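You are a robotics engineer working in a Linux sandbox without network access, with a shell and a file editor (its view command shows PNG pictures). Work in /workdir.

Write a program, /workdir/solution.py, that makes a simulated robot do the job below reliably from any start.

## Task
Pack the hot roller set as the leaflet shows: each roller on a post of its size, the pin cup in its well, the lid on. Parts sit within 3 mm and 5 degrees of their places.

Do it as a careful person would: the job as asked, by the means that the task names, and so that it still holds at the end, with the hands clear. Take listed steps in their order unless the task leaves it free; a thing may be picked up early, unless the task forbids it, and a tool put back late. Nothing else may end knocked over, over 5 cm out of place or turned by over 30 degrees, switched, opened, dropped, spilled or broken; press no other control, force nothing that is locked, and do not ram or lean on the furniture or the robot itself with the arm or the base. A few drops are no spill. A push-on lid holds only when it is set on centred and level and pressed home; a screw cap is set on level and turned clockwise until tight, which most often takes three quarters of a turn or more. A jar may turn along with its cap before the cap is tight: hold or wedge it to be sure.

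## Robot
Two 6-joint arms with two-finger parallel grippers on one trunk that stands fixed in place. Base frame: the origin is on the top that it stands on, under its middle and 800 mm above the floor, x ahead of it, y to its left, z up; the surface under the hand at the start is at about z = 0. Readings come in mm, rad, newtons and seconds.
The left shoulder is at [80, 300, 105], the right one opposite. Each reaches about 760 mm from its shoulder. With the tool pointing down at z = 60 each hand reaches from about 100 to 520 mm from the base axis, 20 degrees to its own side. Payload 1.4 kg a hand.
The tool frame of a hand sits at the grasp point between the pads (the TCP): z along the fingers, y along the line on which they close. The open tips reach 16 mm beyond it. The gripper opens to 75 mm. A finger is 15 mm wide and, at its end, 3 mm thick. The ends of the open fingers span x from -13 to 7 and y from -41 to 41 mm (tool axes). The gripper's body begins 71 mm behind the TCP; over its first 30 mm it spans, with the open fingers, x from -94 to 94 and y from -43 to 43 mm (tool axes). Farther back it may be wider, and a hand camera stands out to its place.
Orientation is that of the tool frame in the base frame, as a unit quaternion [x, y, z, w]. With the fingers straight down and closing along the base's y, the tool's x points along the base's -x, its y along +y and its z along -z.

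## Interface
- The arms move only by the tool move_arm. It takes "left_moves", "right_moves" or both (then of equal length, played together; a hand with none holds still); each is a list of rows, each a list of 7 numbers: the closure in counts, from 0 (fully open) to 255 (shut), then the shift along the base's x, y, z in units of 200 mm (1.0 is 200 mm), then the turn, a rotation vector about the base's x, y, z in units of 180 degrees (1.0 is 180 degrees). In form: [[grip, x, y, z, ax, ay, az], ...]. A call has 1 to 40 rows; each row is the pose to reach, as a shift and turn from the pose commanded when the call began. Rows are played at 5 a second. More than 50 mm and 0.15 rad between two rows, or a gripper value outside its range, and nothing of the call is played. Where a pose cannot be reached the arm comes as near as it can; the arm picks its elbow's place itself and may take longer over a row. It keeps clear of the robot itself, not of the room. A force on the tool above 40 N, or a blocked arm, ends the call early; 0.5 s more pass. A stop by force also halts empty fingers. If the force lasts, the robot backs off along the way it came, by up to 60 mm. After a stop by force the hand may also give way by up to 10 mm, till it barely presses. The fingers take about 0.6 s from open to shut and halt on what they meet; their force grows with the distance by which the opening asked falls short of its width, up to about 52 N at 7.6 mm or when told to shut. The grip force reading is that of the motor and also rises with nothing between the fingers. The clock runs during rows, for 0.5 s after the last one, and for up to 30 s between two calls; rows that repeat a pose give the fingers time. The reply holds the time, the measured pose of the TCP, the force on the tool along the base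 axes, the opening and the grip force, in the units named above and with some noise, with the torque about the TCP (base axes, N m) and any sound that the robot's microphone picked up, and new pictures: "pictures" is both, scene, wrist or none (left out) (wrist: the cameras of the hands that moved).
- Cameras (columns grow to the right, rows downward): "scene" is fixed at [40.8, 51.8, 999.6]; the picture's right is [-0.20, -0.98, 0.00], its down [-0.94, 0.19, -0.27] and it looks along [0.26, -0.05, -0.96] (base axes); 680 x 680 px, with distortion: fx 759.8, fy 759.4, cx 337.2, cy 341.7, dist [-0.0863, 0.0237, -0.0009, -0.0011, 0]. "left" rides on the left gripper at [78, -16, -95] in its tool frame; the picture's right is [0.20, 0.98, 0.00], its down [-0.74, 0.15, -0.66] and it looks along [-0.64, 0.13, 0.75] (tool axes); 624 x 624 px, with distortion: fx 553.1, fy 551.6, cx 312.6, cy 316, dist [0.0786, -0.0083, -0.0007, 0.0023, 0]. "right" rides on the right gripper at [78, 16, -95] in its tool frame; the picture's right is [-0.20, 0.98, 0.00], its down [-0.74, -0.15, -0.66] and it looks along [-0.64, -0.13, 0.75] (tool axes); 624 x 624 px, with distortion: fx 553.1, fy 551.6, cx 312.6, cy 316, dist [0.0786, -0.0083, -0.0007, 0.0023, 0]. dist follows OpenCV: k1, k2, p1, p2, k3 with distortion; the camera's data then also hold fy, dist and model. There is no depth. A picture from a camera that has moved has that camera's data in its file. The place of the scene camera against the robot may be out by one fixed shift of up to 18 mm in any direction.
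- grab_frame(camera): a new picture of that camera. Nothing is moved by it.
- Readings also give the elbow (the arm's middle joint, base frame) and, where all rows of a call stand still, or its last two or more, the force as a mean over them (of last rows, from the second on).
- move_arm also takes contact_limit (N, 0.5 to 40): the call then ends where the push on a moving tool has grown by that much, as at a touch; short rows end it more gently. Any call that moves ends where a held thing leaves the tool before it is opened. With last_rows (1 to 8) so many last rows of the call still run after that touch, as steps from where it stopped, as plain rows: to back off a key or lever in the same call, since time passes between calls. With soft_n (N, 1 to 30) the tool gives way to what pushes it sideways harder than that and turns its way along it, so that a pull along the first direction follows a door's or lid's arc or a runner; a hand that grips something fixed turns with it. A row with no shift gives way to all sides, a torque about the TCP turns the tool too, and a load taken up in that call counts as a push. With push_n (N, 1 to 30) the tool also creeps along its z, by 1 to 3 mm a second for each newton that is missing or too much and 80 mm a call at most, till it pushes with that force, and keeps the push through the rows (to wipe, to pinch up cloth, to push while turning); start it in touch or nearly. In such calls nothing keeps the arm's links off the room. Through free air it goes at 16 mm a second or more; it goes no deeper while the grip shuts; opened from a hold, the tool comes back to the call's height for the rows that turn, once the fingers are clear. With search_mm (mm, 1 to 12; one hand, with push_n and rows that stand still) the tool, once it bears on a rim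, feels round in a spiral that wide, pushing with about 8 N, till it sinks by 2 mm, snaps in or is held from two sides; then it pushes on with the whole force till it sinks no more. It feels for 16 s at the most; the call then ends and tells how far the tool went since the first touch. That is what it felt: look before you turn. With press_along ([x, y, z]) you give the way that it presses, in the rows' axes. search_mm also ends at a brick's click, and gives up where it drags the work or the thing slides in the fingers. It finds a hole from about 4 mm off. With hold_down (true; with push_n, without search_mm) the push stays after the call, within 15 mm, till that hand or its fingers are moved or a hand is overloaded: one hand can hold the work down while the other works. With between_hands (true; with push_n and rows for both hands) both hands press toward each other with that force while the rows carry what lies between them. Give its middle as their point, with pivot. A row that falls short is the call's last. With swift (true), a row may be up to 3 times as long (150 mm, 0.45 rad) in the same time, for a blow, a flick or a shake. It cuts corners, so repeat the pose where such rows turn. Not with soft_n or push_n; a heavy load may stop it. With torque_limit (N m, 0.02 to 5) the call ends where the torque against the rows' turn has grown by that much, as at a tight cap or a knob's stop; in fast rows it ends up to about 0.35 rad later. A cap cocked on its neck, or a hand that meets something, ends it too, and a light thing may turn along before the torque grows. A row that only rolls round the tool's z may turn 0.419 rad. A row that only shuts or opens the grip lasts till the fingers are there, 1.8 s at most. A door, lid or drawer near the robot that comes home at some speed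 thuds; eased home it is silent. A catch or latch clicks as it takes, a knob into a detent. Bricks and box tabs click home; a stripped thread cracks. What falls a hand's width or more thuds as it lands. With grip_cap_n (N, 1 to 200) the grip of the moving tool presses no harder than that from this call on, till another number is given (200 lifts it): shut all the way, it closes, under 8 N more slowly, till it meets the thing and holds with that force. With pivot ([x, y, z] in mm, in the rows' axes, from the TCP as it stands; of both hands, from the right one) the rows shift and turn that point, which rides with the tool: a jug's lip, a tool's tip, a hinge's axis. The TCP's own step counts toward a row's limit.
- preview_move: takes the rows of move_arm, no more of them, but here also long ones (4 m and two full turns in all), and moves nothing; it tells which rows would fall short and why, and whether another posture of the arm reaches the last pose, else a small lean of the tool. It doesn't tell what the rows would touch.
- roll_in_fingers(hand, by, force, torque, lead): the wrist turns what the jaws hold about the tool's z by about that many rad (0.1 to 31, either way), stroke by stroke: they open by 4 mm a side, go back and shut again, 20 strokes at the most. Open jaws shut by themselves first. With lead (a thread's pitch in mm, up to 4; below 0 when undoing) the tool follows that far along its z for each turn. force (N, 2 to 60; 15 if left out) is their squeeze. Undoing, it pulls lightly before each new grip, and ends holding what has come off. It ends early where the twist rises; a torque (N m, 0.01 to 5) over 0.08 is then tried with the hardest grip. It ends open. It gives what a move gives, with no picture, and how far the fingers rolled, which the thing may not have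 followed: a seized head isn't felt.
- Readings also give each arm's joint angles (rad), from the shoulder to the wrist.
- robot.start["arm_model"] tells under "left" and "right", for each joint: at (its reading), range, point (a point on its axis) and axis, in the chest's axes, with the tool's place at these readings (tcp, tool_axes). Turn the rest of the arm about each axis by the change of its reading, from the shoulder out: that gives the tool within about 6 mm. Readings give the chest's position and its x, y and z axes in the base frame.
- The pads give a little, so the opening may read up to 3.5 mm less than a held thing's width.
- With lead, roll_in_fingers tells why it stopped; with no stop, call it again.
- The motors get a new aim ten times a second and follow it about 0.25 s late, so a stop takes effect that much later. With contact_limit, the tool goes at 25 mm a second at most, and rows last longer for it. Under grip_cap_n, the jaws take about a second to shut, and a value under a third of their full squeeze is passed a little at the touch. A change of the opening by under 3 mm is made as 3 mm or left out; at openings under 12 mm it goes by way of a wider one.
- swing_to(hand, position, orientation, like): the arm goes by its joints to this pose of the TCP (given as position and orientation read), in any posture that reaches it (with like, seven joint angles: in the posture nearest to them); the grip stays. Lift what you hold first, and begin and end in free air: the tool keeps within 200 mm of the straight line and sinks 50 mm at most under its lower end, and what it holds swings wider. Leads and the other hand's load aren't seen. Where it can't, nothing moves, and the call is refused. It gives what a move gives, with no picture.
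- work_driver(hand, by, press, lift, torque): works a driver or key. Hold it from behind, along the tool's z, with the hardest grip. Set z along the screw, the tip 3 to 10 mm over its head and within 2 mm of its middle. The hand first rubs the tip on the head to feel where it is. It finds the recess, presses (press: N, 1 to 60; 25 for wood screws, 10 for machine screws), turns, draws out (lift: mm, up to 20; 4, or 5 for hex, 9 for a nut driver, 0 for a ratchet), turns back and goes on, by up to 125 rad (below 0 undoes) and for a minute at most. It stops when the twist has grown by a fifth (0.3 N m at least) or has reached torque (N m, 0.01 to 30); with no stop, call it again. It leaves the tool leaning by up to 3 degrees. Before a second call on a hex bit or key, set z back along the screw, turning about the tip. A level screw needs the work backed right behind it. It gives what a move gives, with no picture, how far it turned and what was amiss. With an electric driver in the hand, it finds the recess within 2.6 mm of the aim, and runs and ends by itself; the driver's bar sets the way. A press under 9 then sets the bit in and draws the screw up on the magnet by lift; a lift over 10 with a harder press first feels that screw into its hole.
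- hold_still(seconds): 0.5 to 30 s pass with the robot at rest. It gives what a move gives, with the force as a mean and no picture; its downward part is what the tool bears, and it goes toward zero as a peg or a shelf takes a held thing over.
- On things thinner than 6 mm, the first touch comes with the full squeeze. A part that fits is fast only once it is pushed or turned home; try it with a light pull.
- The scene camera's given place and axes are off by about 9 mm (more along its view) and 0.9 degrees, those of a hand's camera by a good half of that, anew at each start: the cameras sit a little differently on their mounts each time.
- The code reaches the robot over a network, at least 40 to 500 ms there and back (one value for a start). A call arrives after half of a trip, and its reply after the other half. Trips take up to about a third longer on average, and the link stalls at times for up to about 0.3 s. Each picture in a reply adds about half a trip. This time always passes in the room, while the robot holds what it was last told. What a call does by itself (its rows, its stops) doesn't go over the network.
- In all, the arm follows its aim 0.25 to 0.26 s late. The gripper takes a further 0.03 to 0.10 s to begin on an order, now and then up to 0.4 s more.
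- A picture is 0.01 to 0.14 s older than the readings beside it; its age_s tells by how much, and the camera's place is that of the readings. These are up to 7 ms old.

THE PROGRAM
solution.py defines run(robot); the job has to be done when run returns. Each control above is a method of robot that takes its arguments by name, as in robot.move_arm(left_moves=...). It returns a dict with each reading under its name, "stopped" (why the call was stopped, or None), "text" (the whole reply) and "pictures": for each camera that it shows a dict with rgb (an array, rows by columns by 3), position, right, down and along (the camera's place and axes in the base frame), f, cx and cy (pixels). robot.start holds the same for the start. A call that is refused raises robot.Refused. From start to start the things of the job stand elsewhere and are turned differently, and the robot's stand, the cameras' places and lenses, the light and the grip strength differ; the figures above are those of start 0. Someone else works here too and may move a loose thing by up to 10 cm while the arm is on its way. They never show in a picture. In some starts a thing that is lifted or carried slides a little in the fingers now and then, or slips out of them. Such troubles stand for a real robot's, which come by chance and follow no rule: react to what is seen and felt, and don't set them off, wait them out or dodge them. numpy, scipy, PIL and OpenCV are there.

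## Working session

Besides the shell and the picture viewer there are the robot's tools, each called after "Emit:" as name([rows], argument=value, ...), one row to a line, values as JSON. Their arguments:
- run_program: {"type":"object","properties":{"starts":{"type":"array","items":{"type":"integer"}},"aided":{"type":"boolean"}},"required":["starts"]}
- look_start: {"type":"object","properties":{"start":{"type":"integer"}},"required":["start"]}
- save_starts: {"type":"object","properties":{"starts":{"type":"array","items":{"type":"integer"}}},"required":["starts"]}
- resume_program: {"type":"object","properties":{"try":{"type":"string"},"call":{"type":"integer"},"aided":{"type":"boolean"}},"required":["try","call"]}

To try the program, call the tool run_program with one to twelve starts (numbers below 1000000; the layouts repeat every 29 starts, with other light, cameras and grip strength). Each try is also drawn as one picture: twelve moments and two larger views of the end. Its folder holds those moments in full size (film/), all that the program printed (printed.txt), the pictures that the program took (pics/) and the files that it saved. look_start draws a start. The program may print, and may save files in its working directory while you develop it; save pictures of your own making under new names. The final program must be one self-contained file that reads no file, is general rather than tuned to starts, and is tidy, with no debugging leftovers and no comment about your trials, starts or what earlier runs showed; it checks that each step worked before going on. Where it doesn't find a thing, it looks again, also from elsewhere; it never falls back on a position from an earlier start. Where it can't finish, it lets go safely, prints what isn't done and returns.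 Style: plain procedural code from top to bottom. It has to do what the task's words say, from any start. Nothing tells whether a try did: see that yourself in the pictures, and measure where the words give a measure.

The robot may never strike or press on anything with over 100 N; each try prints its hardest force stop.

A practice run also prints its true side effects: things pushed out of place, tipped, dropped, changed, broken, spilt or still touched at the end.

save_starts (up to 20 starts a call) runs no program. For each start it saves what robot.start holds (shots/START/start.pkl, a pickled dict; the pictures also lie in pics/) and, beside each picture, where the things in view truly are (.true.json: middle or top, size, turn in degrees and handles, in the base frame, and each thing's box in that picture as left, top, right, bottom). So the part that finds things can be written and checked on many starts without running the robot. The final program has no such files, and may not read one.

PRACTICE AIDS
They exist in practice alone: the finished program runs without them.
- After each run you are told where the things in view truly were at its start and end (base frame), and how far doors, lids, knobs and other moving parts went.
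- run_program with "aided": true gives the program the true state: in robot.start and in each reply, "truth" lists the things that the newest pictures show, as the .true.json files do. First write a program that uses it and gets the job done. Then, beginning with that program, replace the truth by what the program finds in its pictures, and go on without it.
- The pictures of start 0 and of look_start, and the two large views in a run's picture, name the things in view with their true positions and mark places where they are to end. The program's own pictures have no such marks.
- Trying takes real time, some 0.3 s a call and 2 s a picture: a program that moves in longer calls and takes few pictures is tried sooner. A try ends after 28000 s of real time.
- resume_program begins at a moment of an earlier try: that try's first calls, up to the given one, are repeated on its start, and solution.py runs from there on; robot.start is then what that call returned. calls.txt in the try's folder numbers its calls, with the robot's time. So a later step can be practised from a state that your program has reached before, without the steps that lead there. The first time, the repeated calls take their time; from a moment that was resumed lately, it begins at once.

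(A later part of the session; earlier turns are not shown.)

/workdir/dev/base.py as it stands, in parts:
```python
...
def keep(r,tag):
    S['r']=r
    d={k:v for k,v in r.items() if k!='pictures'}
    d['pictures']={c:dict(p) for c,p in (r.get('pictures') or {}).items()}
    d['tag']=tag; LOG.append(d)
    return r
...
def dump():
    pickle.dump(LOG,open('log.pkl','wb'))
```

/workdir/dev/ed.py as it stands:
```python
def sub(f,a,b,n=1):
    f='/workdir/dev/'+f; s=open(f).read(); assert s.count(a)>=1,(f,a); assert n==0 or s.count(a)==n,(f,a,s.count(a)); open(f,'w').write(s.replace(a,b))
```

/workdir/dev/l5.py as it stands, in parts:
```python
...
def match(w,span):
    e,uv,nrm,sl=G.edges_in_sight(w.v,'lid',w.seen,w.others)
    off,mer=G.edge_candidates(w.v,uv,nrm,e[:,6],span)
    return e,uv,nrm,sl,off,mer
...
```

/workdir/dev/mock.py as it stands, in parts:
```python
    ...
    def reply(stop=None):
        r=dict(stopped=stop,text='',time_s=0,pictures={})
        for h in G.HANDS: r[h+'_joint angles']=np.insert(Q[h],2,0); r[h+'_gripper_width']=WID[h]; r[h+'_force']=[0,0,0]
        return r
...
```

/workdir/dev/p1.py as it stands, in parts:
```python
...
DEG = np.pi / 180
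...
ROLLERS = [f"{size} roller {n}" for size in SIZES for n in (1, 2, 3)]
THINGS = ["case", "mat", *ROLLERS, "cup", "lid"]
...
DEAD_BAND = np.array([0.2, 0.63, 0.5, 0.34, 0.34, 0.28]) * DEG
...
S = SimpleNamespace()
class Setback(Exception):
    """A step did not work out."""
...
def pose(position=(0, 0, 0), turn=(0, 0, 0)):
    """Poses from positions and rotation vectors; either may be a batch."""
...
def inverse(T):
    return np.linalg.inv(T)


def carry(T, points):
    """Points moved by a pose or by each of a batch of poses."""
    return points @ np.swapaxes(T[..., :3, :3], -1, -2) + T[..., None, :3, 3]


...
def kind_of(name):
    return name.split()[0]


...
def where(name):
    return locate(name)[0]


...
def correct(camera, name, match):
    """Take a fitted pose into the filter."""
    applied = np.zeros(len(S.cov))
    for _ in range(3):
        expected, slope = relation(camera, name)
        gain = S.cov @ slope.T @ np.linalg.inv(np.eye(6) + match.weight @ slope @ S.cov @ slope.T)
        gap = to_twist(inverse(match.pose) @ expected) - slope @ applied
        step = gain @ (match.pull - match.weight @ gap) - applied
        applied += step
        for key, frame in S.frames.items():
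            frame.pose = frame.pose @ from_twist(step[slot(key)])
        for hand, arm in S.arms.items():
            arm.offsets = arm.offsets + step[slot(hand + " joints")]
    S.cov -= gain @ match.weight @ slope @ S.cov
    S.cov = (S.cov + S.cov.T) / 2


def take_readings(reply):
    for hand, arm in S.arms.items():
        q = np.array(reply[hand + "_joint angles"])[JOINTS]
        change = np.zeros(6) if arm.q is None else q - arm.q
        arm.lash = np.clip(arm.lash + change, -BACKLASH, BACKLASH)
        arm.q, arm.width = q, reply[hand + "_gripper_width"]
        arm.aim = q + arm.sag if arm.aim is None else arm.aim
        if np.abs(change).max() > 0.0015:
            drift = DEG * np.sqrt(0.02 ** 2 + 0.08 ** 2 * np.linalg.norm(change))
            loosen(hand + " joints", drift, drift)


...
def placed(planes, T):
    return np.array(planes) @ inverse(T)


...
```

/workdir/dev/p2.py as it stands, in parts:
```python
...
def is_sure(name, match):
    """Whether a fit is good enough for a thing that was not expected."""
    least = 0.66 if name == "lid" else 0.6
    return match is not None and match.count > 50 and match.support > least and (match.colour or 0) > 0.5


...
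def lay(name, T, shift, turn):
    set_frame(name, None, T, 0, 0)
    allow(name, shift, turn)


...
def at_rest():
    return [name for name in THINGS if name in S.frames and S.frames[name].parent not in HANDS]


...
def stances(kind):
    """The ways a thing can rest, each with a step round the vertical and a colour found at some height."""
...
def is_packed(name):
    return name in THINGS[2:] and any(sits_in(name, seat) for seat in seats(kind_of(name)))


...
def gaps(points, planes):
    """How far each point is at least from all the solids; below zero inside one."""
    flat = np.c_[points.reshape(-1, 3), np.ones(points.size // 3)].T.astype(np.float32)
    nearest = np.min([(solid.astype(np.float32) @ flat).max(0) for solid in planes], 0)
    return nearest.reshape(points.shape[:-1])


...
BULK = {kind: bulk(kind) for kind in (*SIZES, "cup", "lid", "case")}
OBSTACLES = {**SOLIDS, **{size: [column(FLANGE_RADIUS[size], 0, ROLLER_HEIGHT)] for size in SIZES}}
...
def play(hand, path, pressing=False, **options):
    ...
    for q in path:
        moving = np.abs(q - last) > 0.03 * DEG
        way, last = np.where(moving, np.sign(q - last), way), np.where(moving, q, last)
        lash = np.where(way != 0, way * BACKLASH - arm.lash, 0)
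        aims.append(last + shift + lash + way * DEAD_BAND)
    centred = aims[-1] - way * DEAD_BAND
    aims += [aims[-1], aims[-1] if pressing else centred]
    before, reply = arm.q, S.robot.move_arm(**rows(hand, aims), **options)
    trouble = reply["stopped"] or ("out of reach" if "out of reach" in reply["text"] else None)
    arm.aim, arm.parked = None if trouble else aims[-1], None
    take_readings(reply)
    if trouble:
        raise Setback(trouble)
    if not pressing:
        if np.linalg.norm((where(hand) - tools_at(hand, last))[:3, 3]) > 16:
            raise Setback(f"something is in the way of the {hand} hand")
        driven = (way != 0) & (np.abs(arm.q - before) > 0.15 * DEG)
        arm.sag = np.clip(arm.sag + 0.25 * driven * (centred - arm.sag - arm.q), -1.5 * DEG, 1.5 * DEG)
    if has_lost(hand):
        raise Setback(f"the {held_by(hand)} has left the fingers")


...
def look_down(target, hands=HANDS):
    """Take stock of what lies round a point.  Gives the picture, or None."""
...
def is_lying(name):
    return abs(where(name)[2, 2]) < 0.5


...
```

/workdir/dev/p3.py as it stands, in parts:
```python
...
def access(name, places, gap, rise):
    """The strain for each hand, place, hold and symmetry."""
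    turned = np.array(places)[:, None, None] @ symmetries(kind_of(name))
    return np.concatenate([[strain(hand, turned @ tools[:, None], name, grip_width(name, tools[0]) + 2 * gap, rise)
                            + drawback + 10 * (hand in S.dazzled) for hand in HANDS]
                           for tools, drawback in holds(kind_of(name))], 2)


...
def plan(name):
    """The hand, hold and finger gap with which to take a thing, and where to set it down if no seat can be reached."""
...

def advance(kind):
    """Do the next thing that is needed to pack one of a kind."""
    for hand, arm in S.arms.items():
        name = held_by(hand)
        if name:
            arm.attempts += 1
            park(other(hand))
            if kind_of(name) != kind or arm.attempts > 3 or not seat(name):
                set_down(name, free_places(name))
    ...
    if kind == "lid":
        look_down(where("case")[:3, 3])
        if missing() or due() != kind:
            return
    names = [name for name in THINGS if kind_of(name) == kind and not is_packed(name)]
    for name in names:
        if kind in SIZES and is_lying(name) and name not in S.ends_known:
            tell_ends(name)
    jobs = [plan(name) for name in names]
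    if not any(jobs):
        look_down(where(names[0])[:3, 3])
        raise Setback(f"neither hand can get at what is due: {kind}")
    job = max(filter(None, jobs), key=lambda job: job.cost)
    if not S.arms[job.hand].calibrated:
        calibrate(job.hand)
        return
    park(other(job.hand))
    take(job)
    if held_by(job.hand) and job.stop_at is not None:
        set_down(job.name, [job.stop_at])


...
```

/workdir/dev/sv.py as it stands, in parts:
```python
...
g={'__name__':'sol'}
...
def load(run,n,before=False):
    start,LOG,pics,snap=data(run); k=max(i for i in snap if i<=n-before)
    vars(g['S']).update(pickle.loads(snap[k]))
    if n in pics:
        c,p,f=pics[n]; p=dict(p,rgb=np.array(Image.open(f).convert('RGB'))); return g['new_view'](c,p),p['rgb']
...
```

View /tmp/b.png

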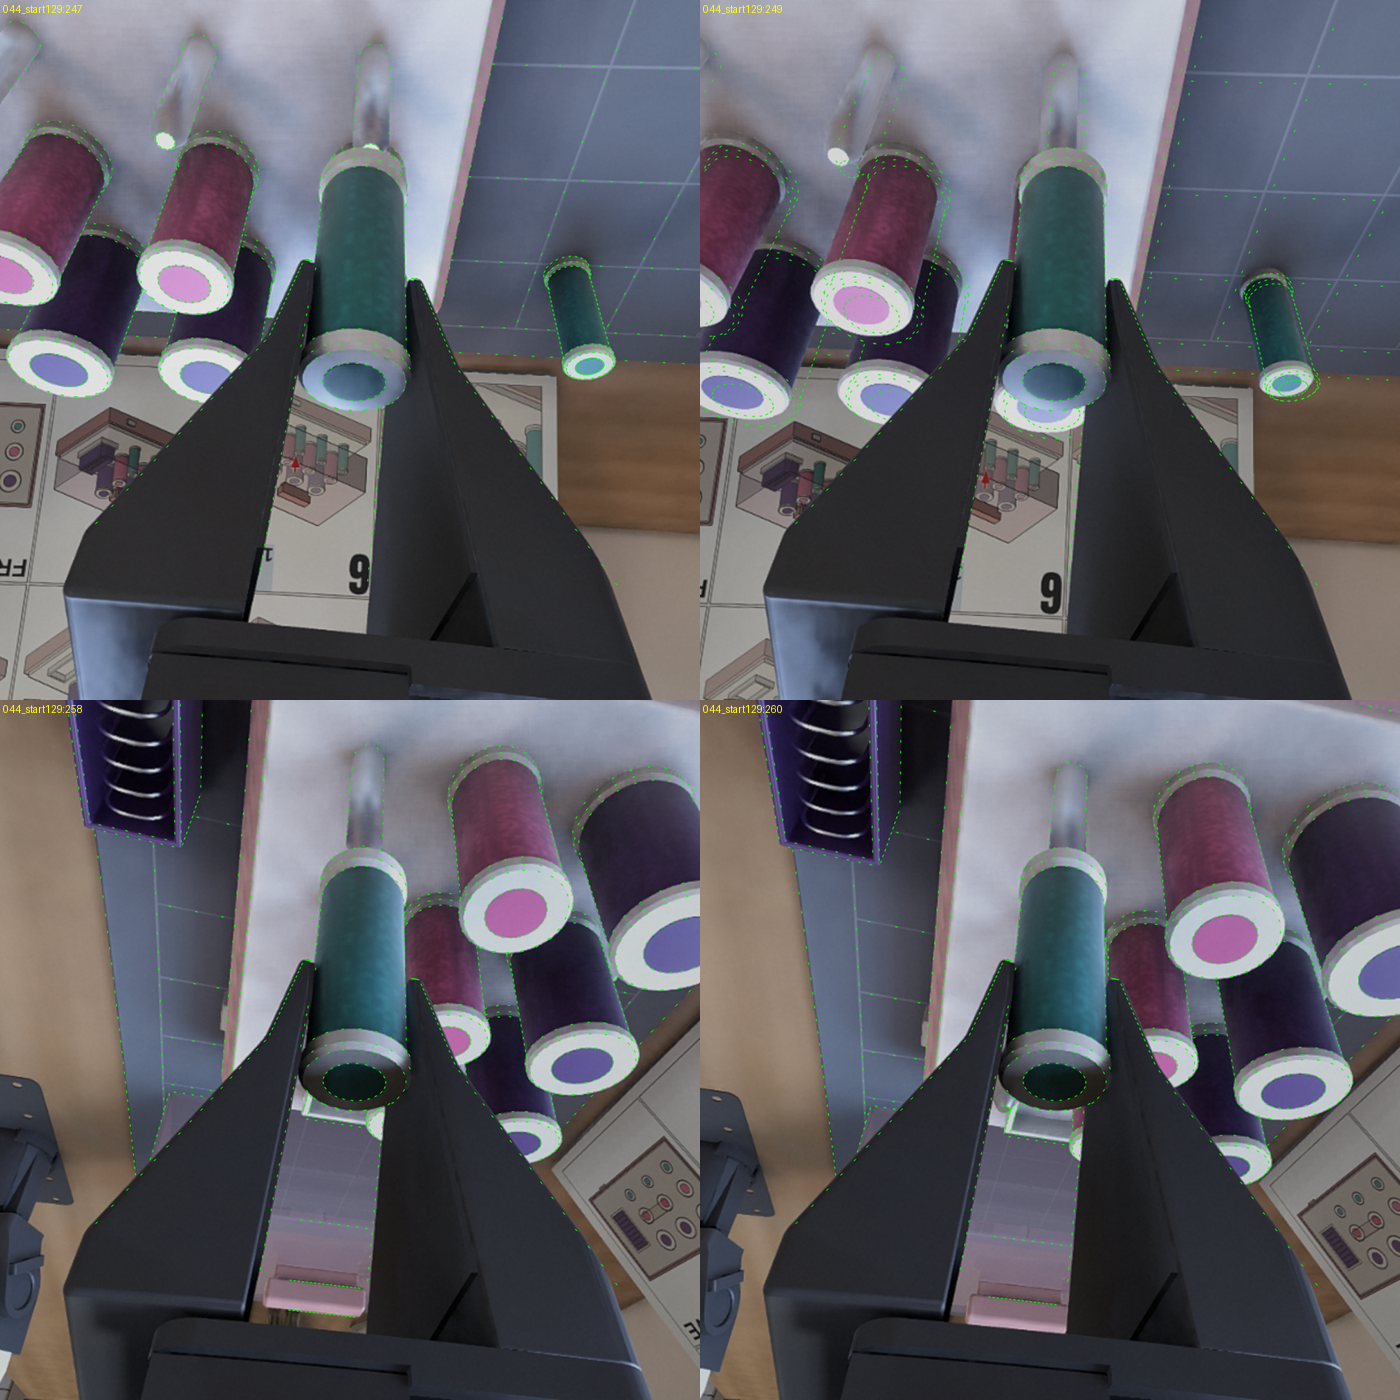

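```bash
cd /workdir/dev; for k in 1 2 3; do cp p$k.py old/p${k}_c10.py; done; cat ed.py; grep -n "\.aim\b\|\.sag\b" p?.py; sleep 420; tail -1 w2.log
```

```text
def sub(f,a,b,n=1):
    f='/workdir/dev/'+f; s=open(f).read(); assert s.count(a)>=1,(f,a); assert n==0 or s.count(a)==n,(f,a,s.count(a)); open(f,'w').write(s.replace(a,b))
p1.py:236:        arm.aim = q + arm.sag if arm.aim is None else arm.aim
p2.py:401:    first, tools = forward(arm, arm.aim)[0], forward(arm, np.array(aims))[0]
p2.py:410:    aims = path + arm.q - joints_now(hand) + arm.sag
p2.py:422:    shift = arm.q - last + arm.sag
p2.py:432:    arm.aim, arm.parked = None if trouble else aims[-1], None
p2.py:440:        arm.sag = np.clip(arm.sag + 0.25 * driven * (centred - arm.sag - arm.q), -1.5 * DEG, 1.5 * DEG)
p3.py:323:        arm.sag = np.zeros(6)
pr.py:8:        first = forward(arm, arm.aim)[0]; shift = arm.q - joints_now(hand) + arm.sag
029_start99 328 458
```

```bash
cd /workdir/dev; cat > w6.py <<'E'
import pickle,numpy as np
R=pickle.load(open('lidstats.pkl','rb'))
T=[r for r in R if r[2]<6 and r[3]<3]; F=[r for r in R if not(r[2]<6 and r[3]<3)]
print(len(T),len(F))
print('false, best by support'); 
for r in sorted(F,key=lambda r:-r[5])[:28]: print(r[0],r[1],' '.join(f'{x:.2f}' for x in r[2:8]),r[8])
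print('true with low colour')
seen=set()
for r in sorted(T,key=lambda r:r[7]):
    if r[:2] in seen or r[7]>.6: continue
    seen.add(r[:2]); print(r[0],r[1],' '.join(f'{x:.2f}' for x in r[2:8]))
E
python3 w6.py
```

```text
126 202
false, best by support
036_start125 27 55.42 89.39 82.00 0.77 0.73 0.12 False
036_start121 3 467.72 89.49 58.00 0.77 0.49 0.09 False
044_start138 47 437.80 89.49 70.00 0.73 0.69 0.18 False
036_start117 30 407.92 0.22 86.00 0.72 0.65 0.15 True
035_start112 24 409.54 0.12 173.00 0.72 0.66 0.26 True
035_start112 38 519.89 89.51 96.00 0.72 0.47 0.12 True
036_start124 23 305.58 88.73 73.00 0.71 0.60 0.10 True
029_start119 40 581.54 0.05 69.00 0.71 0.51 0.00 True
044_start128 210 261.03 89.57 154.00 0.71 0.68 0.06 True
035_start107 216 279.69 89.66 170.00 0.70 0.68 0.12 True
044_start137 217 256.20 89.25 160.00 0.70 0.67 0.23 True
035_start105 39 454.95 89.60 137.00 0.70 0.48 0.19 True
035_start100 202 337.84 88.72 150.00 0.70 0.62 0.18 True
036_start124 37 405.51 0.13 102.00 0.70 0.62 0.20 True
035_start100 19 97.12 88.70 76.00 0.69 0.63 0.10 True
036_start120 220 282.80 89.80 119.00 0.69 0.67 0.14 True
035_start109 250 278.77 89.85 118.00 0.69 0.68 0.11 True
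044_start134 206 259.24 89.55 115.00 0.69 0.64 0.13 True
035_start106 33 395.89 0.66 54.00 0.69 0.64 0.15 True
029_start96 221 336.09 87.03 117.00 0.69 0.67 0.21 True
029_start93 209 277.35 89.59 132.00 0.68 0.67 0.01 True
044_start135 308 276.72 89.73 114.00 0.68 0.67 0.12 True
029_start95 38 521.16 89.71 113.00 0.68 0.49 0.11 True
036_start123 223 257.49 89.74 115.00 0.68 0.63 0.18 True
035_start109 250 246.13 89.84 129.00 0.67 0.62 0.05 True
029_start95 38 451.60 89.64 125.00 0.67 0.55 0.27 True
036_start126 34 6.23 0.04 87.00 0.67 0.30 0.77 False
029_start93 209 238.48 89.71 154.00 0.67 0.65 0.02 True
true with low colour
029_start115 27 0.93 0.38 142.00 0.76 0.72 0.08
036_start125 27 1.87 0.38 82.00 0.79 0.76 0.11
036_start113 28 2.13 0.10 138.00 0.86 0.83 0.24
036_start113 19 1.68 0.05 87.00 0.81 0.76 0.25
044_start129 37 1.24 0.11 88.00 0.80 0.76 0.30
035_start112 31 0.96 0.12 145.00 0.82 0.80 0.38
044_start132 30 2.24 0.01 157.00 0.80 0.75 0.43
035_start102 40 0.60 0.26 237.00 0.75 0.69 0.45
044_start129 26 3.58 0.04 200.00 0.70 0.66 0.46
044_start138 40 1.56 0.41 235.00 0.72 0.69 0.47
035_start107 32 0.22 0.14 209.00 0.75 0.72 0.51
035_start104 33 0.46 0.04 207.00 0.81 0.80 0.53
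029_start97 19 1.92 0.03 130.00 0.81 0.79 0.55
044_start136 31 0.72 0.30 142.00 0.75 0.71 0.55
044_start134 240 2.40 0.23 88.00 0.78 0.68 0.56
036_start122 35 4.73 0.14 134.00 0.85 0.82 0.57
035_start106 28 1.98 0.12 117.00 0.87 0.85 0.58
029_start115 20 3.07 0.27 167.00 0.71 0.50 0.59
036_start121 26 1.60 0.13 142.00 0.80 0.78 0.60
```

```bash
cd /workdir/dev; cat >> w6.py <<'E'
print('false with colour')
for r in sorted(F,key=lambda r:-r[5]):
    if r[7]>.28 and r[5]>.58: print(r[0],r[1],' '.join(f'{x:.2f}' for x in r[2:8]),r[8])
print('true weakest', np.sort([r[6] for r in T if r[5]>.66])[:10].round(2))
E
python3 w6.py | sed -n '/false with colour/,$p'
```

```text
false with colour
036_start126 34 6.23 0.04 87.00 0.67 0.30 0.77 False
029_start110 19 21.15 0.15 123.00 0.66 0.24 0.96 False
044_start135 19 25.56 0.17 113.00 0.66 0.38 0.74 False
035_start106 26 27.06 0.04 183.00 0.65 0.60 0.37 False
036_start122 35 16.38 0.22 129.00 0.64 0.23 0.50 False
044_start131 28 88.20 0.17 91.00 0.64 0.60 0.44 True
044_start136 31 56.74 89.83 140.00 0.64 0.51 0.66 False
029_start110 19 45.43 0.26 135.00 0.64 0.58 0.97 False
035_start111 27 32.24 0.10 237.00 0.64 0.62 0.69 False
044_start133 33 8.10 0.26 204.00 0.63 0.40 0.98 False
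036_start114 42 11.37 0.58 242.00 0.63 0.44 0.77 False
035_start109 39 13.93 0.07 165.00 0.63 0.30 0.82 False
029_start96 34 20.82 0.00 186.00 0.63 0.22 0.72 False
036_start121 19 18.23 0.10 87.00 0.63 0.25 0.40 False
035_start106 19 13.19 0.04 115.00 0.63 0.23 0.94 False
029_start92 30 10.96 0.55 141.00 0.62 0.22 0.80 False
044_start135 30 11.66 0.02 101.00 0.62 0.37 0.79 False
035_start112 31 57.09 89.83 142.00 0.62 0.43 0.29 False
035_start106 19 32.08 0.08 110.00 0.62 0.29 0.95 False
029_start96 19 145.97 2.62 122.00 0.61 0.58 0.58 True
029_start96 19 141.04 2.78 124.00 0.61 0.53 0.56 True
036_start113 26 47.14 89.62 114.00 0.61 0.59 0.74 False
035_start101 30 15.19 0.07 211.00 0.61 0.29 0.91 False
029_start96 34 26.18 0.05 183.00 0.61 0.31 0.76 False
029_start97 19 54.48 89.18 122.00 0.61 0.49 0.33 False
044_start132 26 9.35 0.02 92.00 0.61 0.44 0.48 False
035_start111 35 44.46 0.17 103.00 0.61 0.20 0.92 False
044_start128 28 42.28 0.08 137.00 0.60 0.40 0.82 False
036_start125 20 87.85 0.18 127.00 0.60 0.50 0.74 True
029_start95 36 37.50 0.16 173.00 0.59 0.24 0.50 False
036_start113 26 43.36 89.86 184.00 0.59 0.49 0.43 False
035_start108 21 302.54 89.66 76.00 0.59 0.38 0.29 False
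029_start119 23 410.15 0.02 134.00 0.59 0.44 0.47 True
044_start137 21 471.54 0.03 182.00 0.59 0.56 0.31 True
035_start109 29 84.00 0.19 181.00 0.59 0.49 0.37 True
035_start101 30 46.91 0.11 220.00 0.59 0.51 0.89 False
036_start116 26 45.30 0.07 224.00 0.58 0.45 0.75 False
044_start132 30 19.69 0.03 157.00 0.58 0.22 0.34 False
true weakest [0.48 0.5  0.6  0.63 0.63 0.63 0.63 0.65 0.65 0.66]
```

```bash
cd /workdir/dev; export OMP_NUM_THREADS=1 OPENBLAS_NUM_THREADS=1; python3 - <<'E'
from ed import sub
sub('p2.py','''    """Whether a fit is good enough for a thing that was not expected."""
    least = 0.66 if name == "lid" else 0.6
    return match is not None and match.count > 50 and match.support > least and (match.colour or 0) > 0.5
''','''    """Whether a fit is good enough for a thing that was not expected.  Good edges make up for the lid's faint tint."""
    if match is None or match.count <= 50 or match.weakest < 0.38:
        return False
    support, colour = (0.66, 1.05 - match.support) if name == "lid" else (0.6, 0.5)
    return match.support > support and (match.colour or 0) > colour
''')
sub('p2.py','''    trouble = reply["stopped"] or ("out of reach" if "out of reach" in reply["text"] else None)
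    arm.aim, arm.parked = None if trouble else aims[-1], None
    take_readings(reply)
    if trouble:
        raise Setback(trouble)
''','''    take_readings(reply)
    arm.aim, arm.parked = aims[-1], None
    if reply["stopped"]:
        arm.aim = arm.q
        raise Setback(reply["stopped"])
    if "out of reach" in reply["text"]:
        arm.aim = arm.q + np.clip(aims[-1] - arm.q, -DEAD_BAND, DEAD_BAND)
        raise Setback("out of reach")
''')
sub('p1.py','''        arm.aim = q + arm.sag if arm.aim is None else arm.aim
''','')
sub('p1.py','''    for hand, arm in S.arms.items():
        mount = inverse(''','''    for hand, arm in S.arms.items():
        arm.aim = arm.q
        mount = inverse(''')
E
cat mock.py
```

```text
"""kinematic mock: python3 mock.py [-v] [-d dropchance] [-m] starts..."""
import sys,pickle,json,glob,copy,io,contextlib,os
os.environ['OMP_NUM_THREADS']=os.environ['OPENBLAS_NUM_THREADS']='1'
import numpy as np
args=sys.argv[1:]; V='-v' in args; MOVE='-m' in args; DROP=float(args[args.index('-d')+1]) if '-d' in args else 0
if '-d' in args: del args[args.index('-d'):args.index('-d')+2]
def one(i):
    g={'__name__':'sol'}; src=''.join(open(f'/workdir/dev/p{k}.py').read() for k in (1,2,3)); exec(src,g); exec(open('/workdir/dev/tu.py').read(),g)
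    G=g['SimpleNamespace'](**g); S=G.S; rng=np.random.default_rng(i); pose,inv,DEG,kind_of=G.pose,G.inverse,G.DEG,G.kind_of
    s=pickle.load(open(f'/workdir/shots/{i%29}/start.pkl','rb')); tr=json.load(open(glob.glob(f"/workdir/shots/{i%29}/pics/*scene.true.json")[0]))['things']
    W=G.truth_poses(tr); W['lid']=W['case']@pose((0,-265,0),(0,0,0))
    for n in G.ROLLERS:
        if n not in W: W[n]=pose((111,34,0),(0,0,8*DEG+i//29*np.pi))@G.stances('medium')[1][0]
    held={h:None for h in G.HANDS}; st=dict(calls=0,hits=[],drops=0,moved=not MOVE)
    def tool(h,q=None):
        a=S.arms[h]; return pose(a.base)@G.forward(a,Q[h] if q is None else q)[0]
    def true(n):
        for h,x in held.items():
            if x and x[0]==n: return tool(h)@x[1]
        return W[n]
    _sf=g['see_fingers']; g['see_fingers']=lambda *a:0; G.begin(G.SimpleNamespace(start=s)); g['see_fingers']=_sf; M={k:f.pose.copy() for k,f in S.frames.items()}
    def cam(c): c=c.split()[0]; return M['scene camera'] if c=='scene' else tool(c)@M[c+' camera']
    def solids(*wo): return {n:G.placed(G.OBSTACLES[kind_of(n)],true(n)) for n in W if n not in wo and n!='mat'}
    def scatter(n,centre,r,lying):
        k=kind_of(n)
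        for _ in range(200):
            p=np.r_[centre[:2]+rng.uniform(-r,r,2),0]; p[2]=5*((abs(p[0]-303)<149)&(abs(p[1]-W['mat'][1,3])<394))
            T=pose(p,(0,0,rng.uniform(0,6.3) if k!='lid' else rng.normal(0,.2)))@G.stances(k)[int(lying and k in G.SIZES)][0]
            if 60<p[0]<430 and G.gaps(G.carry(T,G.BULK[k]),np.concatenate(list(solids(n).values())+[[G.column(70,0,99,*a.base[:2]) for a in S.arms.values()]])).min()>3: W[n]=T; return
            r+=1
    g['true_joints']=lambda arm,q:q+arm.offsets; g['BACKLASH']=np.zeros(6); g['DEAD_BAND']=np.zeros(6)
    def view(c,p=None):
        p=s['pictures'][c]; return G.SimpleNamespace(camera=c+' camera',size=np.array(p['rgb'].shape[1::-1]),focal=(p['f'],p['f']),centre=(p['cx'],p['cy']),distortion=[0]*4,dazzled=c in S.dazzled)
    g['new_view']=view
    def fit(v,name):
        if name in G.HANDS: return G.SimpleNamespace(pose=G.relation(v.camera,name)[0],weight=np.zeros((6,6)),pull=np.zeros(6),count=99,support=1,weakest=1,colour=1)
        exp,slope=G.relation(v.camera,name); sp=slope@S.cov@slope.T; k=kind_of(name)
        if len(G.in_sight(v,name,exp,G.blockers(v,name),edges=True))<25: return None
        for n in W:
            if kind_of(n)==k:
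                for sym in ([np.eye(4)] if k in('case',) else [np.eye(4),G.about('z',np.pi)]):
                    seen=inv(cam(v.camera))@true(n)@sym
                    if k in G.SIZES: D=inv(seen)@exp; seen=seen@G.about('z',np.arctan2(D[1,0]-D[0,1],D[0,0]+D[1,1]))
                    e=G.to_twist(inv(exp)@seen)
                    if e@np.linalg.solve(sp+np.diag([1,1,1,4e-4,4e-4,4e-4]),e)<16:
                        return G.SimpleNamespace(pose=seen,weight=np.diag([4,4,4,1e4,1e4,1e4*(k not in G.SIZES)]),pull=np.zeros(6),count=99,support=.9,weakest=.9,colour=.9)
        return G.SimpleNamespace(pose=exp,weight=np.zeros((6,6)),pull=np.zeros(6),count=99,support=.2,weakest=.1,colour=0)
    g['fit']=fit; g['tell_ends']=lambda n:(S.ends_known.add(n))
    g['guesses']=lambda v,k:[G.where(v.camera)@inv(cam(v.camera))@W[n] for n in W if kind_of(n)==k and W[n][2,3]<30 and (abs(G.project(v,(inv(cam(v.camera))@W[n])[:3,3])-v.size/2)<.45*v.size).all() and not any(x and x[0]==n for x in held.values())]
    Q={h:np.array(s[h+'_joint angles'])[G.JOINTS] for h in G.HANDS}; WID={h:75. for h in G.HANDS}; CMD={}
    def reply(stop=None):
        r=dict(stopped=stop,text='',time_s=0,pictures={})
        for h in G.HANDS: r[h+'_joint angles']=np.insert(Q[h],2,0); r[h+'_gripper_width']=WID[h]; r[h+'_force']=[0,0,0]
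        return r
    class R:
        start=s; Refused=RuntimeError
        def grab_frame(_,camera): return dict(text="",pictures={camera:{}})
        def preview_move(_,**a): return dict(text='every row is in reach',pictures={})
        def move_arm(_,**a):
            st['calls']+=1; h='left' if 'left_moves' in a else 'right'; rows=np.array(a[h+'_moves']); arm=S.arms[h]
            first=CMD.get(h,G.forward(arm,Q[h])[0]); assert 1<=len(rows)<=40,len(rows); assert np.isfinite(rows).all(); assert (rows[:,0]>=0).all() and (rows[:,0]<=255).all()
            Ts=pose(first[:3,3]+200*rows[:,1:4],np.pi*rows[:,4:])@pose((0,0,0),G.to_twist(first)[3:]); prev=first
            for T in Ts:
                d=G.to_twist(inv(prev)@T); prev=T
                if np.linalg.norm(d[:3])>50 or np.linalg.norm(d[3:])>.15: raise RuntimeError('row too long %s'%d)
            want=75*(1-rows[0,0]/255)
            if want<WID[h] and not held[h]:
                for n in W:
                    k=kind_of(n)
                    if k not in('case','mat') and want<G.grip_width(n,inv(W[n])@tool(h)):
                        B=G.carry(inv(tool(h))@W[n],G.BULK[k] if k!='lid' else np.array([[0,0,99.]]))
                        if (np.hypot(B[:,0],B[:,2])<22).any() and abs(B[:,1].mean())<8: held[h]=(n,inv(tool(h))@W[n])
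            if held[h] and want>G.grip_width(held[h][0],inv(held[h][1])):
                n=held[h][0]; T=true(n); held[h]=None; W[n]=T
                for seat in G.seats(kind_of(n)):
                    m=(inv(W['case']@seat)@T)[:3,3]
                    if np.linalg.norm(m)<6: W[n]=T@pose(-m*(0,0,1))
            WID[h]=G.grip_width(held[h][0],inv(held[h][1])) if held[h] else want
            for T in Ts:
                q=G.backward(arm,T); q=q+2*np.pi*np.round((Q[h]-q)/2/np.pi)
                if not G.leeway(h,q)>-0.04: st['hits'].append(('limit',st['calls'],h,np.degrees(q).round().tolist()))
                Q[h]=np.where(np.isfinite(q),q,Q[h]); CMD[h]=T; n=held[h] and held[h][0]
                pts=G.carry(tool(h),G.hand_points(WID[h]))
                if n: pts2=G.carry(true(n),G.BULK[kind_of(n)])
                for o,pl in solids(n).items():
                    if G.gaps(pts,pl).min()<-2 and not (n=='lid'): st['hits'].append(('hand',st['calls'],o))
                    if n and o!='case' and n!='lid' and G.gaps(pts2,pl).min()<-1: st['hits'].append((n,st['calls'],o))
                if pts[:,2].min()<0: st['hits'].append(('table',st['calls']))
                if n and n!='lid' and true(n)[2,3]>60 and rng.random()<DROP:
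                    p=true(n)[:3,3]; held[h]=None; scatter(n,p,60,True); st['drops']+=1; WID[h]=0; CMD.pop(h); return reply('left the tool')
                if not st['moved'] and not n and st['calls']>8:
                    for o in W:
                        if o not in('case','mat') and W[o][2,3]<20 and np.linalg.norm(W[o][:3,3]+(0,0,50)-tool(h)[:3,3])<70 and rng.random()<.1:
                            scatter(o,W[o][:3,3],70,False); st['moved']=True; break
            return reply()
    exec(open('/workdir/dev/hook.py').read().replace("open('trace.txt', 'w')",f"open('/tmp/trace{i}.txt', 'w')").replace("; _pk.dump((_strip(robot.start), _LOG), open('log.pkl', 'wb'))","").replace("__import__('gzip')","#").replace("_SNAP[len(_LOG)] = _snap(); #","#"),g)
    out=io.StringIO()
    with contextlib.redirect_stdout(out): g['run'](R())
    ok=sum(any(np.linalg.norm((inv(W['case']@x)@true(n))[:3,3])<3 for x in G.seats(kind_of(n))) for n in G.THINGS[2:])
    print(i,'OK' if ok==11 else f'FAIL{ok}','drops',st['drops'],'hits',len(st['hits']),st['hits'][:3],'|',out.getvalue().replace('\n','; ').replace('Setback: ','')[-300:],flush=True)
from multiprocessing import Pool
with Pool(2) as p: p.map(one,[int(a) for a in args if a[0]!='-'],1)
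```

```bash
cd /workdir/dev; export OMP_NUM_THREADS=1 OPENBLAS_NUM_THREADS=1; for i in 35 45; do grep -n "find\|left the" /tmp/trace$i.txt | cut -c1-200; done; grep -l "left the" ../runs/*/trace.txt | tr '\n' ' '
```

```text
3:[3] find left camera ce[303,-50,5]
4:[3] find left camera l1[223,140,5] l2[303,280,5] l3[383,210,5] m1[95,11,0] m2[303,140,5] m3[383,280,5] s1[223,280,5] s2[383,140,5] s3[303,210,5] cp[94,105,0]
25:[27] find left camera ld[303,-315,5]
51:[41] find right camera l2[347,337,5]
67:[50] STOPPED left the tool
68:[50] SETBACK in travel left the tool
73:[55] find left camera l3[397,186,23]LYING
3:[3] find left camera ce[303,-50,5]
4:[3] find left camera l1[223,140,5] l2[303,280,5] l3[383,210,5] m1[303,140,5] m2[383,280,5] s1[223,280,5] s2[383,140,5] s3[303,210,5] cp[181,20,5]
25:[27] find left camera ld[303,-315,5]
33:[36] find right camera m3[72,50,0]
81:[65] STOPPED left the tool
82:[65] SETBACK in glide left the tool
87:[70] find left camera l3[399,93,23]LYING
../runs/019_start67/trace.txt ../runs/022_start76/trace.txt ../runs/022_start77/trace.txt ../runs/022_start79/trace.txt 
```

```bash
cd /workdir/dev; export OMP_NUM_THREADS=1 OPENBLAS_NUM_THREADS=1; python3 - <<'E'
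from ed import sub
sub('p3.py','''    jobs = [plan(name) for name in names]
    if not any(jobs):
        look_down(where(names[0])[:3, 3])
        raise Setback(f"neither hand can get at what is due: {kind}")
    job = max(filter(None, jobs), key=lambda job: job.cost)
''','''    job = max(filter(None, map(plan, names)), key=lambda job: job.cost, default=None)
    # Where there is no room for a hand, a neighbour is taken instead: not being due, it will be set down elsewhere.
    job = job or next(filter(None, map(plan, neighbours(names[0]))), None)
    if job is None:
        look_down(where(names[0])[:3, 3])
        raise Setback(f"neither hand can get at what is due: {kind}")
''')
sub('p3.py','''def advance(kind):''','''def neighbours(name):
    """The things that stand on the table close round a thing, the nearest first."""
    planes = placed(OBSTACLES[kind_of(name)], where(name))
    apart = {thing: gaps(carry(where(thing), BULK[kind_of(thing)]), planes).min() for thing in THINGS[2:]
             if thing != name and S.frames[thing].parent is None and not is_lying(thing)}
    return sorted((thing for thing in apart if apart[thing] < 60), key=apart.get)


def advance(kind):''')
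E
sed -i 's/Pool(2)/Pool(1)/' mock.py; time python3 mock.py -m -d 0.002 35 45
```

```text
35 FAIL2 drops 1 hits 0 [] | r hand can get at what is due: large; neither hand can get at what is due: large; neither hand can get at what is due: large; Not done: large roller 3, medium roller 1, medium roller 2, medium roller 3, small roller 1, small roller 2, small roller 3, cup, lid; calls 126 pics 33 packed 2 setbacks 9; 
45 FAIL2 drops 1 hits 0 [] | r hand can get at what is due: large; neither hand can get at what is due: large; neither hand can get at what is due: large; Not done: large roller 3, medium roller 1, medium roller 2, medium roller 3, small roller 1, small roller 2, small roller 3, cup, lid; calls 114 pics 34 packed 2 setbacks 9; 
real	1m26.074s
user	1m13.785s
sys	0m12.211s
```

```bash
cd /workdir/dev; export OMP_NUM_THREADS=1 OPENBLAS_NUM_THREADS=1; for i in 35 45; do grep -v "^\[[0-9]*\]   " /tmp/trace$i.txt | sed -n '/LYING/,$p' | grep "LYING\|plan\|==\|SETB" | head -24 | cut -c1-200; echo; done
```

```text
[55] find left camera l3[397,186,23]LYING
[55] plan large roller 1 [223. 140.   5.] left cost 0.7 gap 9 pitch 15 None
[55] plan large roller 2 [347.1 337.4   5. ] left cost 0.7 gap 9 pitch 15 None
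[55] plan large roller 3 None
[62] == take large roller 1 None ['large roller 1', None]
[71] == seat large roller 1 True [None, None]
[71] plan large roller 2 [347.1 337.4   5. ] left cost 1.3 gap 9 pitch 20 None
[71] plan large roller 3 None
[77] == take large roller 2 None ['large roller 2', None]
[86] == seat large roller 2 True [None, None]
[86] plan large roller 3 None
[86] plan small roller 2 [383. 140.   5.] left cost 0.4 gap 9 pitch 10 None
[92] == take small roller 2 None ['small roller 2', None]
[98] == set_down small roller 2 None [None, None]
[98] plan large roller 3 None
[98] plan medium roller 3 [383. 280.   5.] left cost 0.9 gap 9 pitch 15 None
[104] == take medium roller 3 None ['medium roller 3', None]
[111] == set_down medium roller 3 None [None, None]
[111] plan large roller 3 None
[115] SETBACK in advance neither hand can get at what is due: large
[115] plan large roller 3 None
[117] SETBACK in advance neither hand can get at what is due: large
[117] plan large roller 3 None
[119] SETBACK in advance neither hand can get at what is due: large

[70] find left camera l3[399,93,23]LYING
[70] plan large roller 1 [223. 140.   5.] right cost 1.1 gap 9 pitch 15 None
[70] plan large roller 3 None
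[78] == take large roller 1 None [None, 'large roller 1']
[87] == seat large roller 1 True [None, None]
[87] plan large roller 3 None
[87] plan small roller 2 [383. 140.   5.] left cost 0.8 gap 9 pitch 10 None
[93] SETBACK in take the fingers do not close rightly on the small roller 2
[95] plan large roller 3 None
[95] plan small roller 2 [383. 140.   5.] left cost 0.5 gap 9 pitch 10 None
[97] SETBACK in take the small roller 2 is not where it was
[101] plan large roller 3 None
[103] SETBACK in advance neither hand can get at what is due: large
[103] plan large roller 3 None
[105] SETBACK in advance neither hand can get at what is due: large
[105] plan large roller 3 None
[107] SETBACK in advance neither hand can get at what is due: large
[107] plan large roller 3 None
[109] SETBACK in advance neither hand can get at what is due: large
[109] plan large roller 3 None
[111] SETBACK in advance neither hand can get at what is due: large
[111] plan large roller 3 None
[113] SETBACK in advance neither hand can get at what is due: large
```

```bash
cd /workdir/dev; export OMP_NUM_THREADS=1 OPENBLAS_NUM_THREADS=1; sed -n 346,353p p2.py; cat > w7.py <<'E'
from sv import *
G=g['SimpleNamespace'](**g); S=G.S; DEG=G.DEG
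np.set_printoptions(precision=1,suppress=True,linewidth=200)
load('044_start132',60)
for n in G.ROLLERS[1:]+['cup']: S.frames.pop(n,None)
for a in S.arms.values(): a.tried=[]
n=G.ROLLERS[0]
for x in (330,370,400,420):
    out=[]
    for yaw in range(0,360,30):
        T=G.pose((x,186,5),(0,0,yaw*DEG))@G.stances('large')[1][0]; G.lay(n,T,1,.01)
        tk=G.access(n,[T],4,G.APPROACH).min(); j=G.plan(n)
        out.append(f"{tk:.0f}/{j.cost:.0f}" if j else f"{tk:.0f}/-")
    print(x,*out)
E
time python3 w7.py
```

```text
OBSTACLES["case"] = [block((85, 125), 0, 36), *SOLIDS["case"][1:3],
                     *(column(POST_RADIUS[size], 40, POST_TOP, x, y) for size, x in POST_X.items() for y in POST_Y)]
OBSTACLES["mat"] = [block(MAT_HALF, -MAT_HEIGHT, 0)]
HAND_SPHERES = np.array([(93, 0, -113, 54), (-20, 0, -83, 113), (0, 45, 0, 52), (0, -45, 0, 52)], float)
HAND_BODY = np.vstack([*box_edges((-44, 0, -82), (45, 60, 15), 25), *box_edges((78, 0, -95), (18, 34, 18), 25),
                       ring(-44, 0, -150, 45, 8), ring(-85, 0, -170, 40, 8)])[:, :3]


330 1/19 1/12 1/9 1/10 1/14 1/13 1/11 1/13 1/13 1/12 1/13 1/19
370 1/19 1/19 1/10 1/10 1/14 1/13 1/13 1/13 1/13 1/12 1/19 1/19
400 2/21 3/23 2/16 1/10 3/14 2/13 2/13 3/13 2/13 1/12 3/23 2/22
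420 2/22 4/26 2/20 4/10 5/14 4/13 2/13 4/13 2/13 4/23 5/28 4/25
real	1m37.040s
user	1m19.451s
sys	0m17.567s
```

```bash
cd /workdir/dev; export OMP_NUM_THREADS=1 OPENBLAS_NUM_THREADS=1; python3 - <<'E'
from ed import sub
sub('mock.py',"    ok=sum(any(","    pickle.dump({k:v for k,v in vars(S).items() if k!='robot'},open(f'/tmp/mock{i}.pkl','wb'))\n    ok=sum(any(")
E
python3 mock.py -m -d 0.002 35 45 | cut -c1-60; cat > w8.py <<'E'
from sv import *
G=g['SimpleNamespace'](**g); S=G.S; DEG=G.DEG
np.set_printoptions(precision=1,suppress=True,linewidth=200)
for i in sys.argv[1:]:
    vars(S).update(pickle.load(open(f'/tmp/mock{i}.pkl','rb')))
    n=next(n for n in G.ROLLERS if n in S.frames and G.is_lying(n)); T=G.where(n); print(n,T[:3,3],T[:3,3]+62*T[:3,2])
    print({k:G.where(k)[:2,3].round().tolist() for k in G.at_rest() if not G.is_packed(k)})
    print('all',G.access(n,[T],4,40).min())
    for o in G.at_rest():
        if o==n or G.is_packed(o): continue
        f=S.frames[o]; keep=dict(S.frames)
        for k in [o]+[k for k in keep if keep[k].parent==o]: del S.frames[k]
        print('  without',o,G.access(n,[T],4,40).min().round(1),end=';'); S.frames=keep
    print()
E
python3 w8.py 35 45
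```

```text
35 FAIL2 drops 1 hits 0 [] | r hand can get at what is due: 
45 FAIL2 drops 1 hits 0 [] | r hand can get at what is due: 
large roller 3 [397.3 185.9  23.2] [458.1 173.6  23.2]
{'case': [303.0, -50.0], 'mat': [303.0, -50.0], 'large roller 3': [397.0, 186.0], 'medium roller 1': [95.0, 11.0], 'medium roller 2': [303.0, 140.0], 'medium roller 3': [120.0, -80.0], 'small roller 1': [223.0, 280.0], 'small roller 2': [300.0, 300.0], 'small roller 3': [303.0, 210.0], 'cup': [94.0, 105.0], 'lid': [303.0, -315.0]}
all inf
  without case inf;  without mat 0.0;  without medium roller 1 inf;  without medium roller 2 inf;  without medium roller 3 inf;  without small roller 1 inf;  without small roller 2 inf;  without small roller 3 3.1;  without cup inf;  without lid inf;
large roller 3 [398.6  93.3  23. ] [451.6  61.1  23. ]
{'case': [303.0, -50.0], 'mat': [303.0, -50.0], 'large roller 3': [399.0, 93.0], 'medium roller 1': [303.0, 140.0], 'medium roller 2': [383.0, 280.0], 'medium roller 3': [72.0, 50.0], 'small roller 1': [223.0, 280.0], 'small roller 2': [313.0, 180.0], 'small roller 3': [303.0, 210.0], 'cup': [181.0, 20.0], 'lid': [303.0, -315.0]}
all inf
  without case inf;  without mat 0.0;  without medium roller 1 inf;  without medium roller 2 inf;  without medium roller 3 inf;  without small roller 1 inf;  without small roller 2 inf;  without small roller 3 inf;  without cup inf;  without lid inf;
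```

```bash
cd /workdir/dev; export OMP_NUM_THREADS=1 OPENBLAS_NUM_THREADS=1; python3 - <<'E'
from ed import sub
sub('p3.py','''    """The things that stand on the table close round a thing, the nearest first."""''','''    """The things that stand close round a thing and have not been moved yet, the nearest first."""''')
sub('p3.py','''             if thing != name and S.frames[thing].parent is None and not is_lying(thing)}
    return sorted((thing for thing in apart if apart[thing] < 60), key=apart.get)''','''             if thing not in (name, *S.origins) and not is_packed(thing) and not is_lying(thing)}
    return sorted((thing for thing in apart if apart[thing] < 100), key=apart.get)''')
E
nohup python3 mock.py -m -d 0.004 35 $(seq 46 69) > mock.log 2>&1 &
sleep 570; cat mock.log | cut -c1-330
```

```text
35 FAIL2 drops 2 hits 0 [] |  hand can get at what is due: large; neither hand can get at what is due: large; neither hand can get at what is due: large; Not done: large roller 3, medium roller 1, medium roller 2, medium roller 3, small roller 1, small roller 2, small roller 3, cup, lid; calls 187 pics 43 packed 2 setbacks 10; 
46 OK drops 1 hits 0 [] | the large roller 3 is not where it was; left the tool; The set is packed.; calls 245 pics 64 packed 11 setbacks 2; 
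47 OK drops 4 hits 0 [] | the large roller 2 is not where it was; left the tool; left the tool; left the tool; left the tool; The set is packed.; calls 351 pics 82 packed 11 setbacks 5; 
48 FAIL8 drops 6 hits 14 [('hand', 28, 'large roller 1'), ('hand', 28, 'large roller 1'), ('hand', 28, 'large roller 1')] | ll; neither hand can get at what is due: small; neither hand can get at what is due: small; neither hand can get at what is due: small; neither hand can get at what is due: small; neither hand can get at wh
49 OK drops 0 hits 0 [] | the fingers do not close rightly on the large roller 3; the large roller 3 is not where it was; The set is packed.; calls 234 pics 63 packed 11 setbacks 2; 
50 OK drops 2 hits 0 [] | left the tool; left the tool; The set is packed.; calls 284 pics 70 packed 11 setbacks 2; 
51 OK drops 2 hits 0 [] | left the tool; left the tool; neither hand can get at what is due: small; The set is packed.; calls 302 pics 75 packed 11 setbacks 3; 
52 OK drops 4 hits 13 [('hand', 113, 'small roller 3'), ('hand', 113, 'small roller 3'), ('hand', 113, 'small roller 3')] | the large roller 1 is not where it was; left the tool; left the tool; left the tool; left the tool; The set is packed.; calls 296 pics 73 packed 11 setbacks 5; 
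53 OK drops 2 hits 0 [] | the large roller 1 is not where it was; left the tool; left the tool; The set is packed.; calls 273 pics 68 packed 11 setbacks 3; 
```

```bash
cd /workdir/dev; export OMP_NUM_THREADS=1 OPENBLAS_NUM_THREADS=1; pkill -f mock.py; cut -c1-100 mock.log | tail -3; for i in 35 48; do grep -v "^\[[0-9]*\]   " /tmp/trace$i.txt | grep "LYING\|plan.*None$\|==\|SETB" | grep -v "gap" | tail -26 | cut -c1-130; echo; done; python3 w8.py 35 48
```

```text
51 OK drops 2 hits 0 [] | left the tool; left the tool; neither hand can get at what is due: small; 
52 OK drops 4 hits 13 [('hand', 113, 'small roller 3'), ('hand', 113, 'small roller 3'), ('hand', 11
53 OK drops 2 hits 0 [] | the large roller 1 is not where it was; left the tool; left the tool; The 
[111] plan large roller 3 None
[117] == take medium roller 2 None ['medium roller 2', None]
[123] == set_down medium roller 2 None [None, None]
[123] plan large roller 3 None
[129] == take small roller 3 None ['small roller 3', None]
[135] == set_down small roller 3 None [None, None]
[141] == take large roller 3 None ['large roller 3', None]
[147] == set_down large roller 3 None [None, None]
[153] == take large roller 3 None ['large roller 3', None]
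[155] SETBACK in travel left the tool
[159] find left camera l3[445,-71,23]LYING
[159] plan large roller 3 None
[167] == take lid None [None, 'lid']
[173] == set_down lid None [None, None]
[173] plan large roller 3 None
[176] SETBACK in advance neither hand can get at what is due: large
[176] plan large roller 3 None
[178] SETBACK in advance neither hand can get at what is due: large
[178] plan large roller 3 None
[180] SETBACK in advance neither hand can get at what is due: large
[180] plan large roller 3 None
[182] SETBACK in advance neither hand can get at what is due: large
[182] plan large roller 3 None
[184] SETBACK in advance neither hand can get at what is due: large
[184] plan large roller 3 None
[186] SETBACK in advance neither hand can get at what is due: large

[211] == take medium roller 2 None [None, 'medium roller 2']
[217] == set_down medium roller 2 None [None, None]
[223] == take medium roller 2 None [None, 'medium roller 2']
[233] == seat medium roller 2 True [None, None]
[242] == take small roller 1 None ['small roller 1', None]
[252] == seat small roller 1 True [None, None]
[258] == take small roller 3 None ['small roller 3', None]
[268] == seat small roller 3 True [None, None]
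[274] == take small roller 2 None ['small roller 2', None]
[275] SETBACK in travel left the tool
[280] find left camera s2[199,124,16]LYING
[280] plan small roller 2 None
[289] == take cup None [None, 'cup']
[295] == set_down cup None [None, None]
[295] plan small roller 2 None
[298] SETBACK in advance neither hand can get at what is due: small
[298] plan small roller 2 None
[300] SETBACK in advance neither hand can get at what is due: small
[300] plan small roller 2 None
[302] SETBACK in advance neither hand can get at what is due: small
[302] plan small roller 2 None
[304] SETBACK in advance neither hand can get at what is due: small
[304] plan small roller 2 None
[306] SETBACK in advance neither hand can get at what is due: small
[306] plan small roller 2 None
[308] SETBACK in advance neither hand can get at what is due: small

large roller 3 [445.3 -71.3  23.4] [ 407.4 -120.3   23.5]
{'case': [303.0, -50.0], 'mat': [303.0, -50.0], 'large roller 3': [445.0, -71.0], 'medium roller 1': [95.0, 11.0], 'medium roller 2': [180.0, 0.0], 'medium roller 3': [120.0, -80.0], 'small roller 1': [223.0, 280.0], 'small roller 2': [300.0, 300.0], 'small roller 3': [240.0, 200.0], 'cup': [94.0, 105.0], 'lid': [303.0, -315.0]}
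all inf
  without case 5.5;  without mat 0.1;  without medium roller 1 inf;  without medium roller 2 inf;  without medium roller 3 inf;  without small roller 1 inf;  without small roller 2 inf;  without small roller 3 inf;  without cup inf;  without lid inf;
small roller 2 [198.8 124.3  16.4] [203.4  62.5  16.4]
{'case': [303.0, 50.0], 'mat': [303.0, 50.0], 'small roller 2': [199.0, 124.0], 'cup': [100.0, 100.0], 'lid': [303.0, -215.0]}
all inf
  without case 1.0;  without mat inf;  without cup inf;  without lid inf;
```

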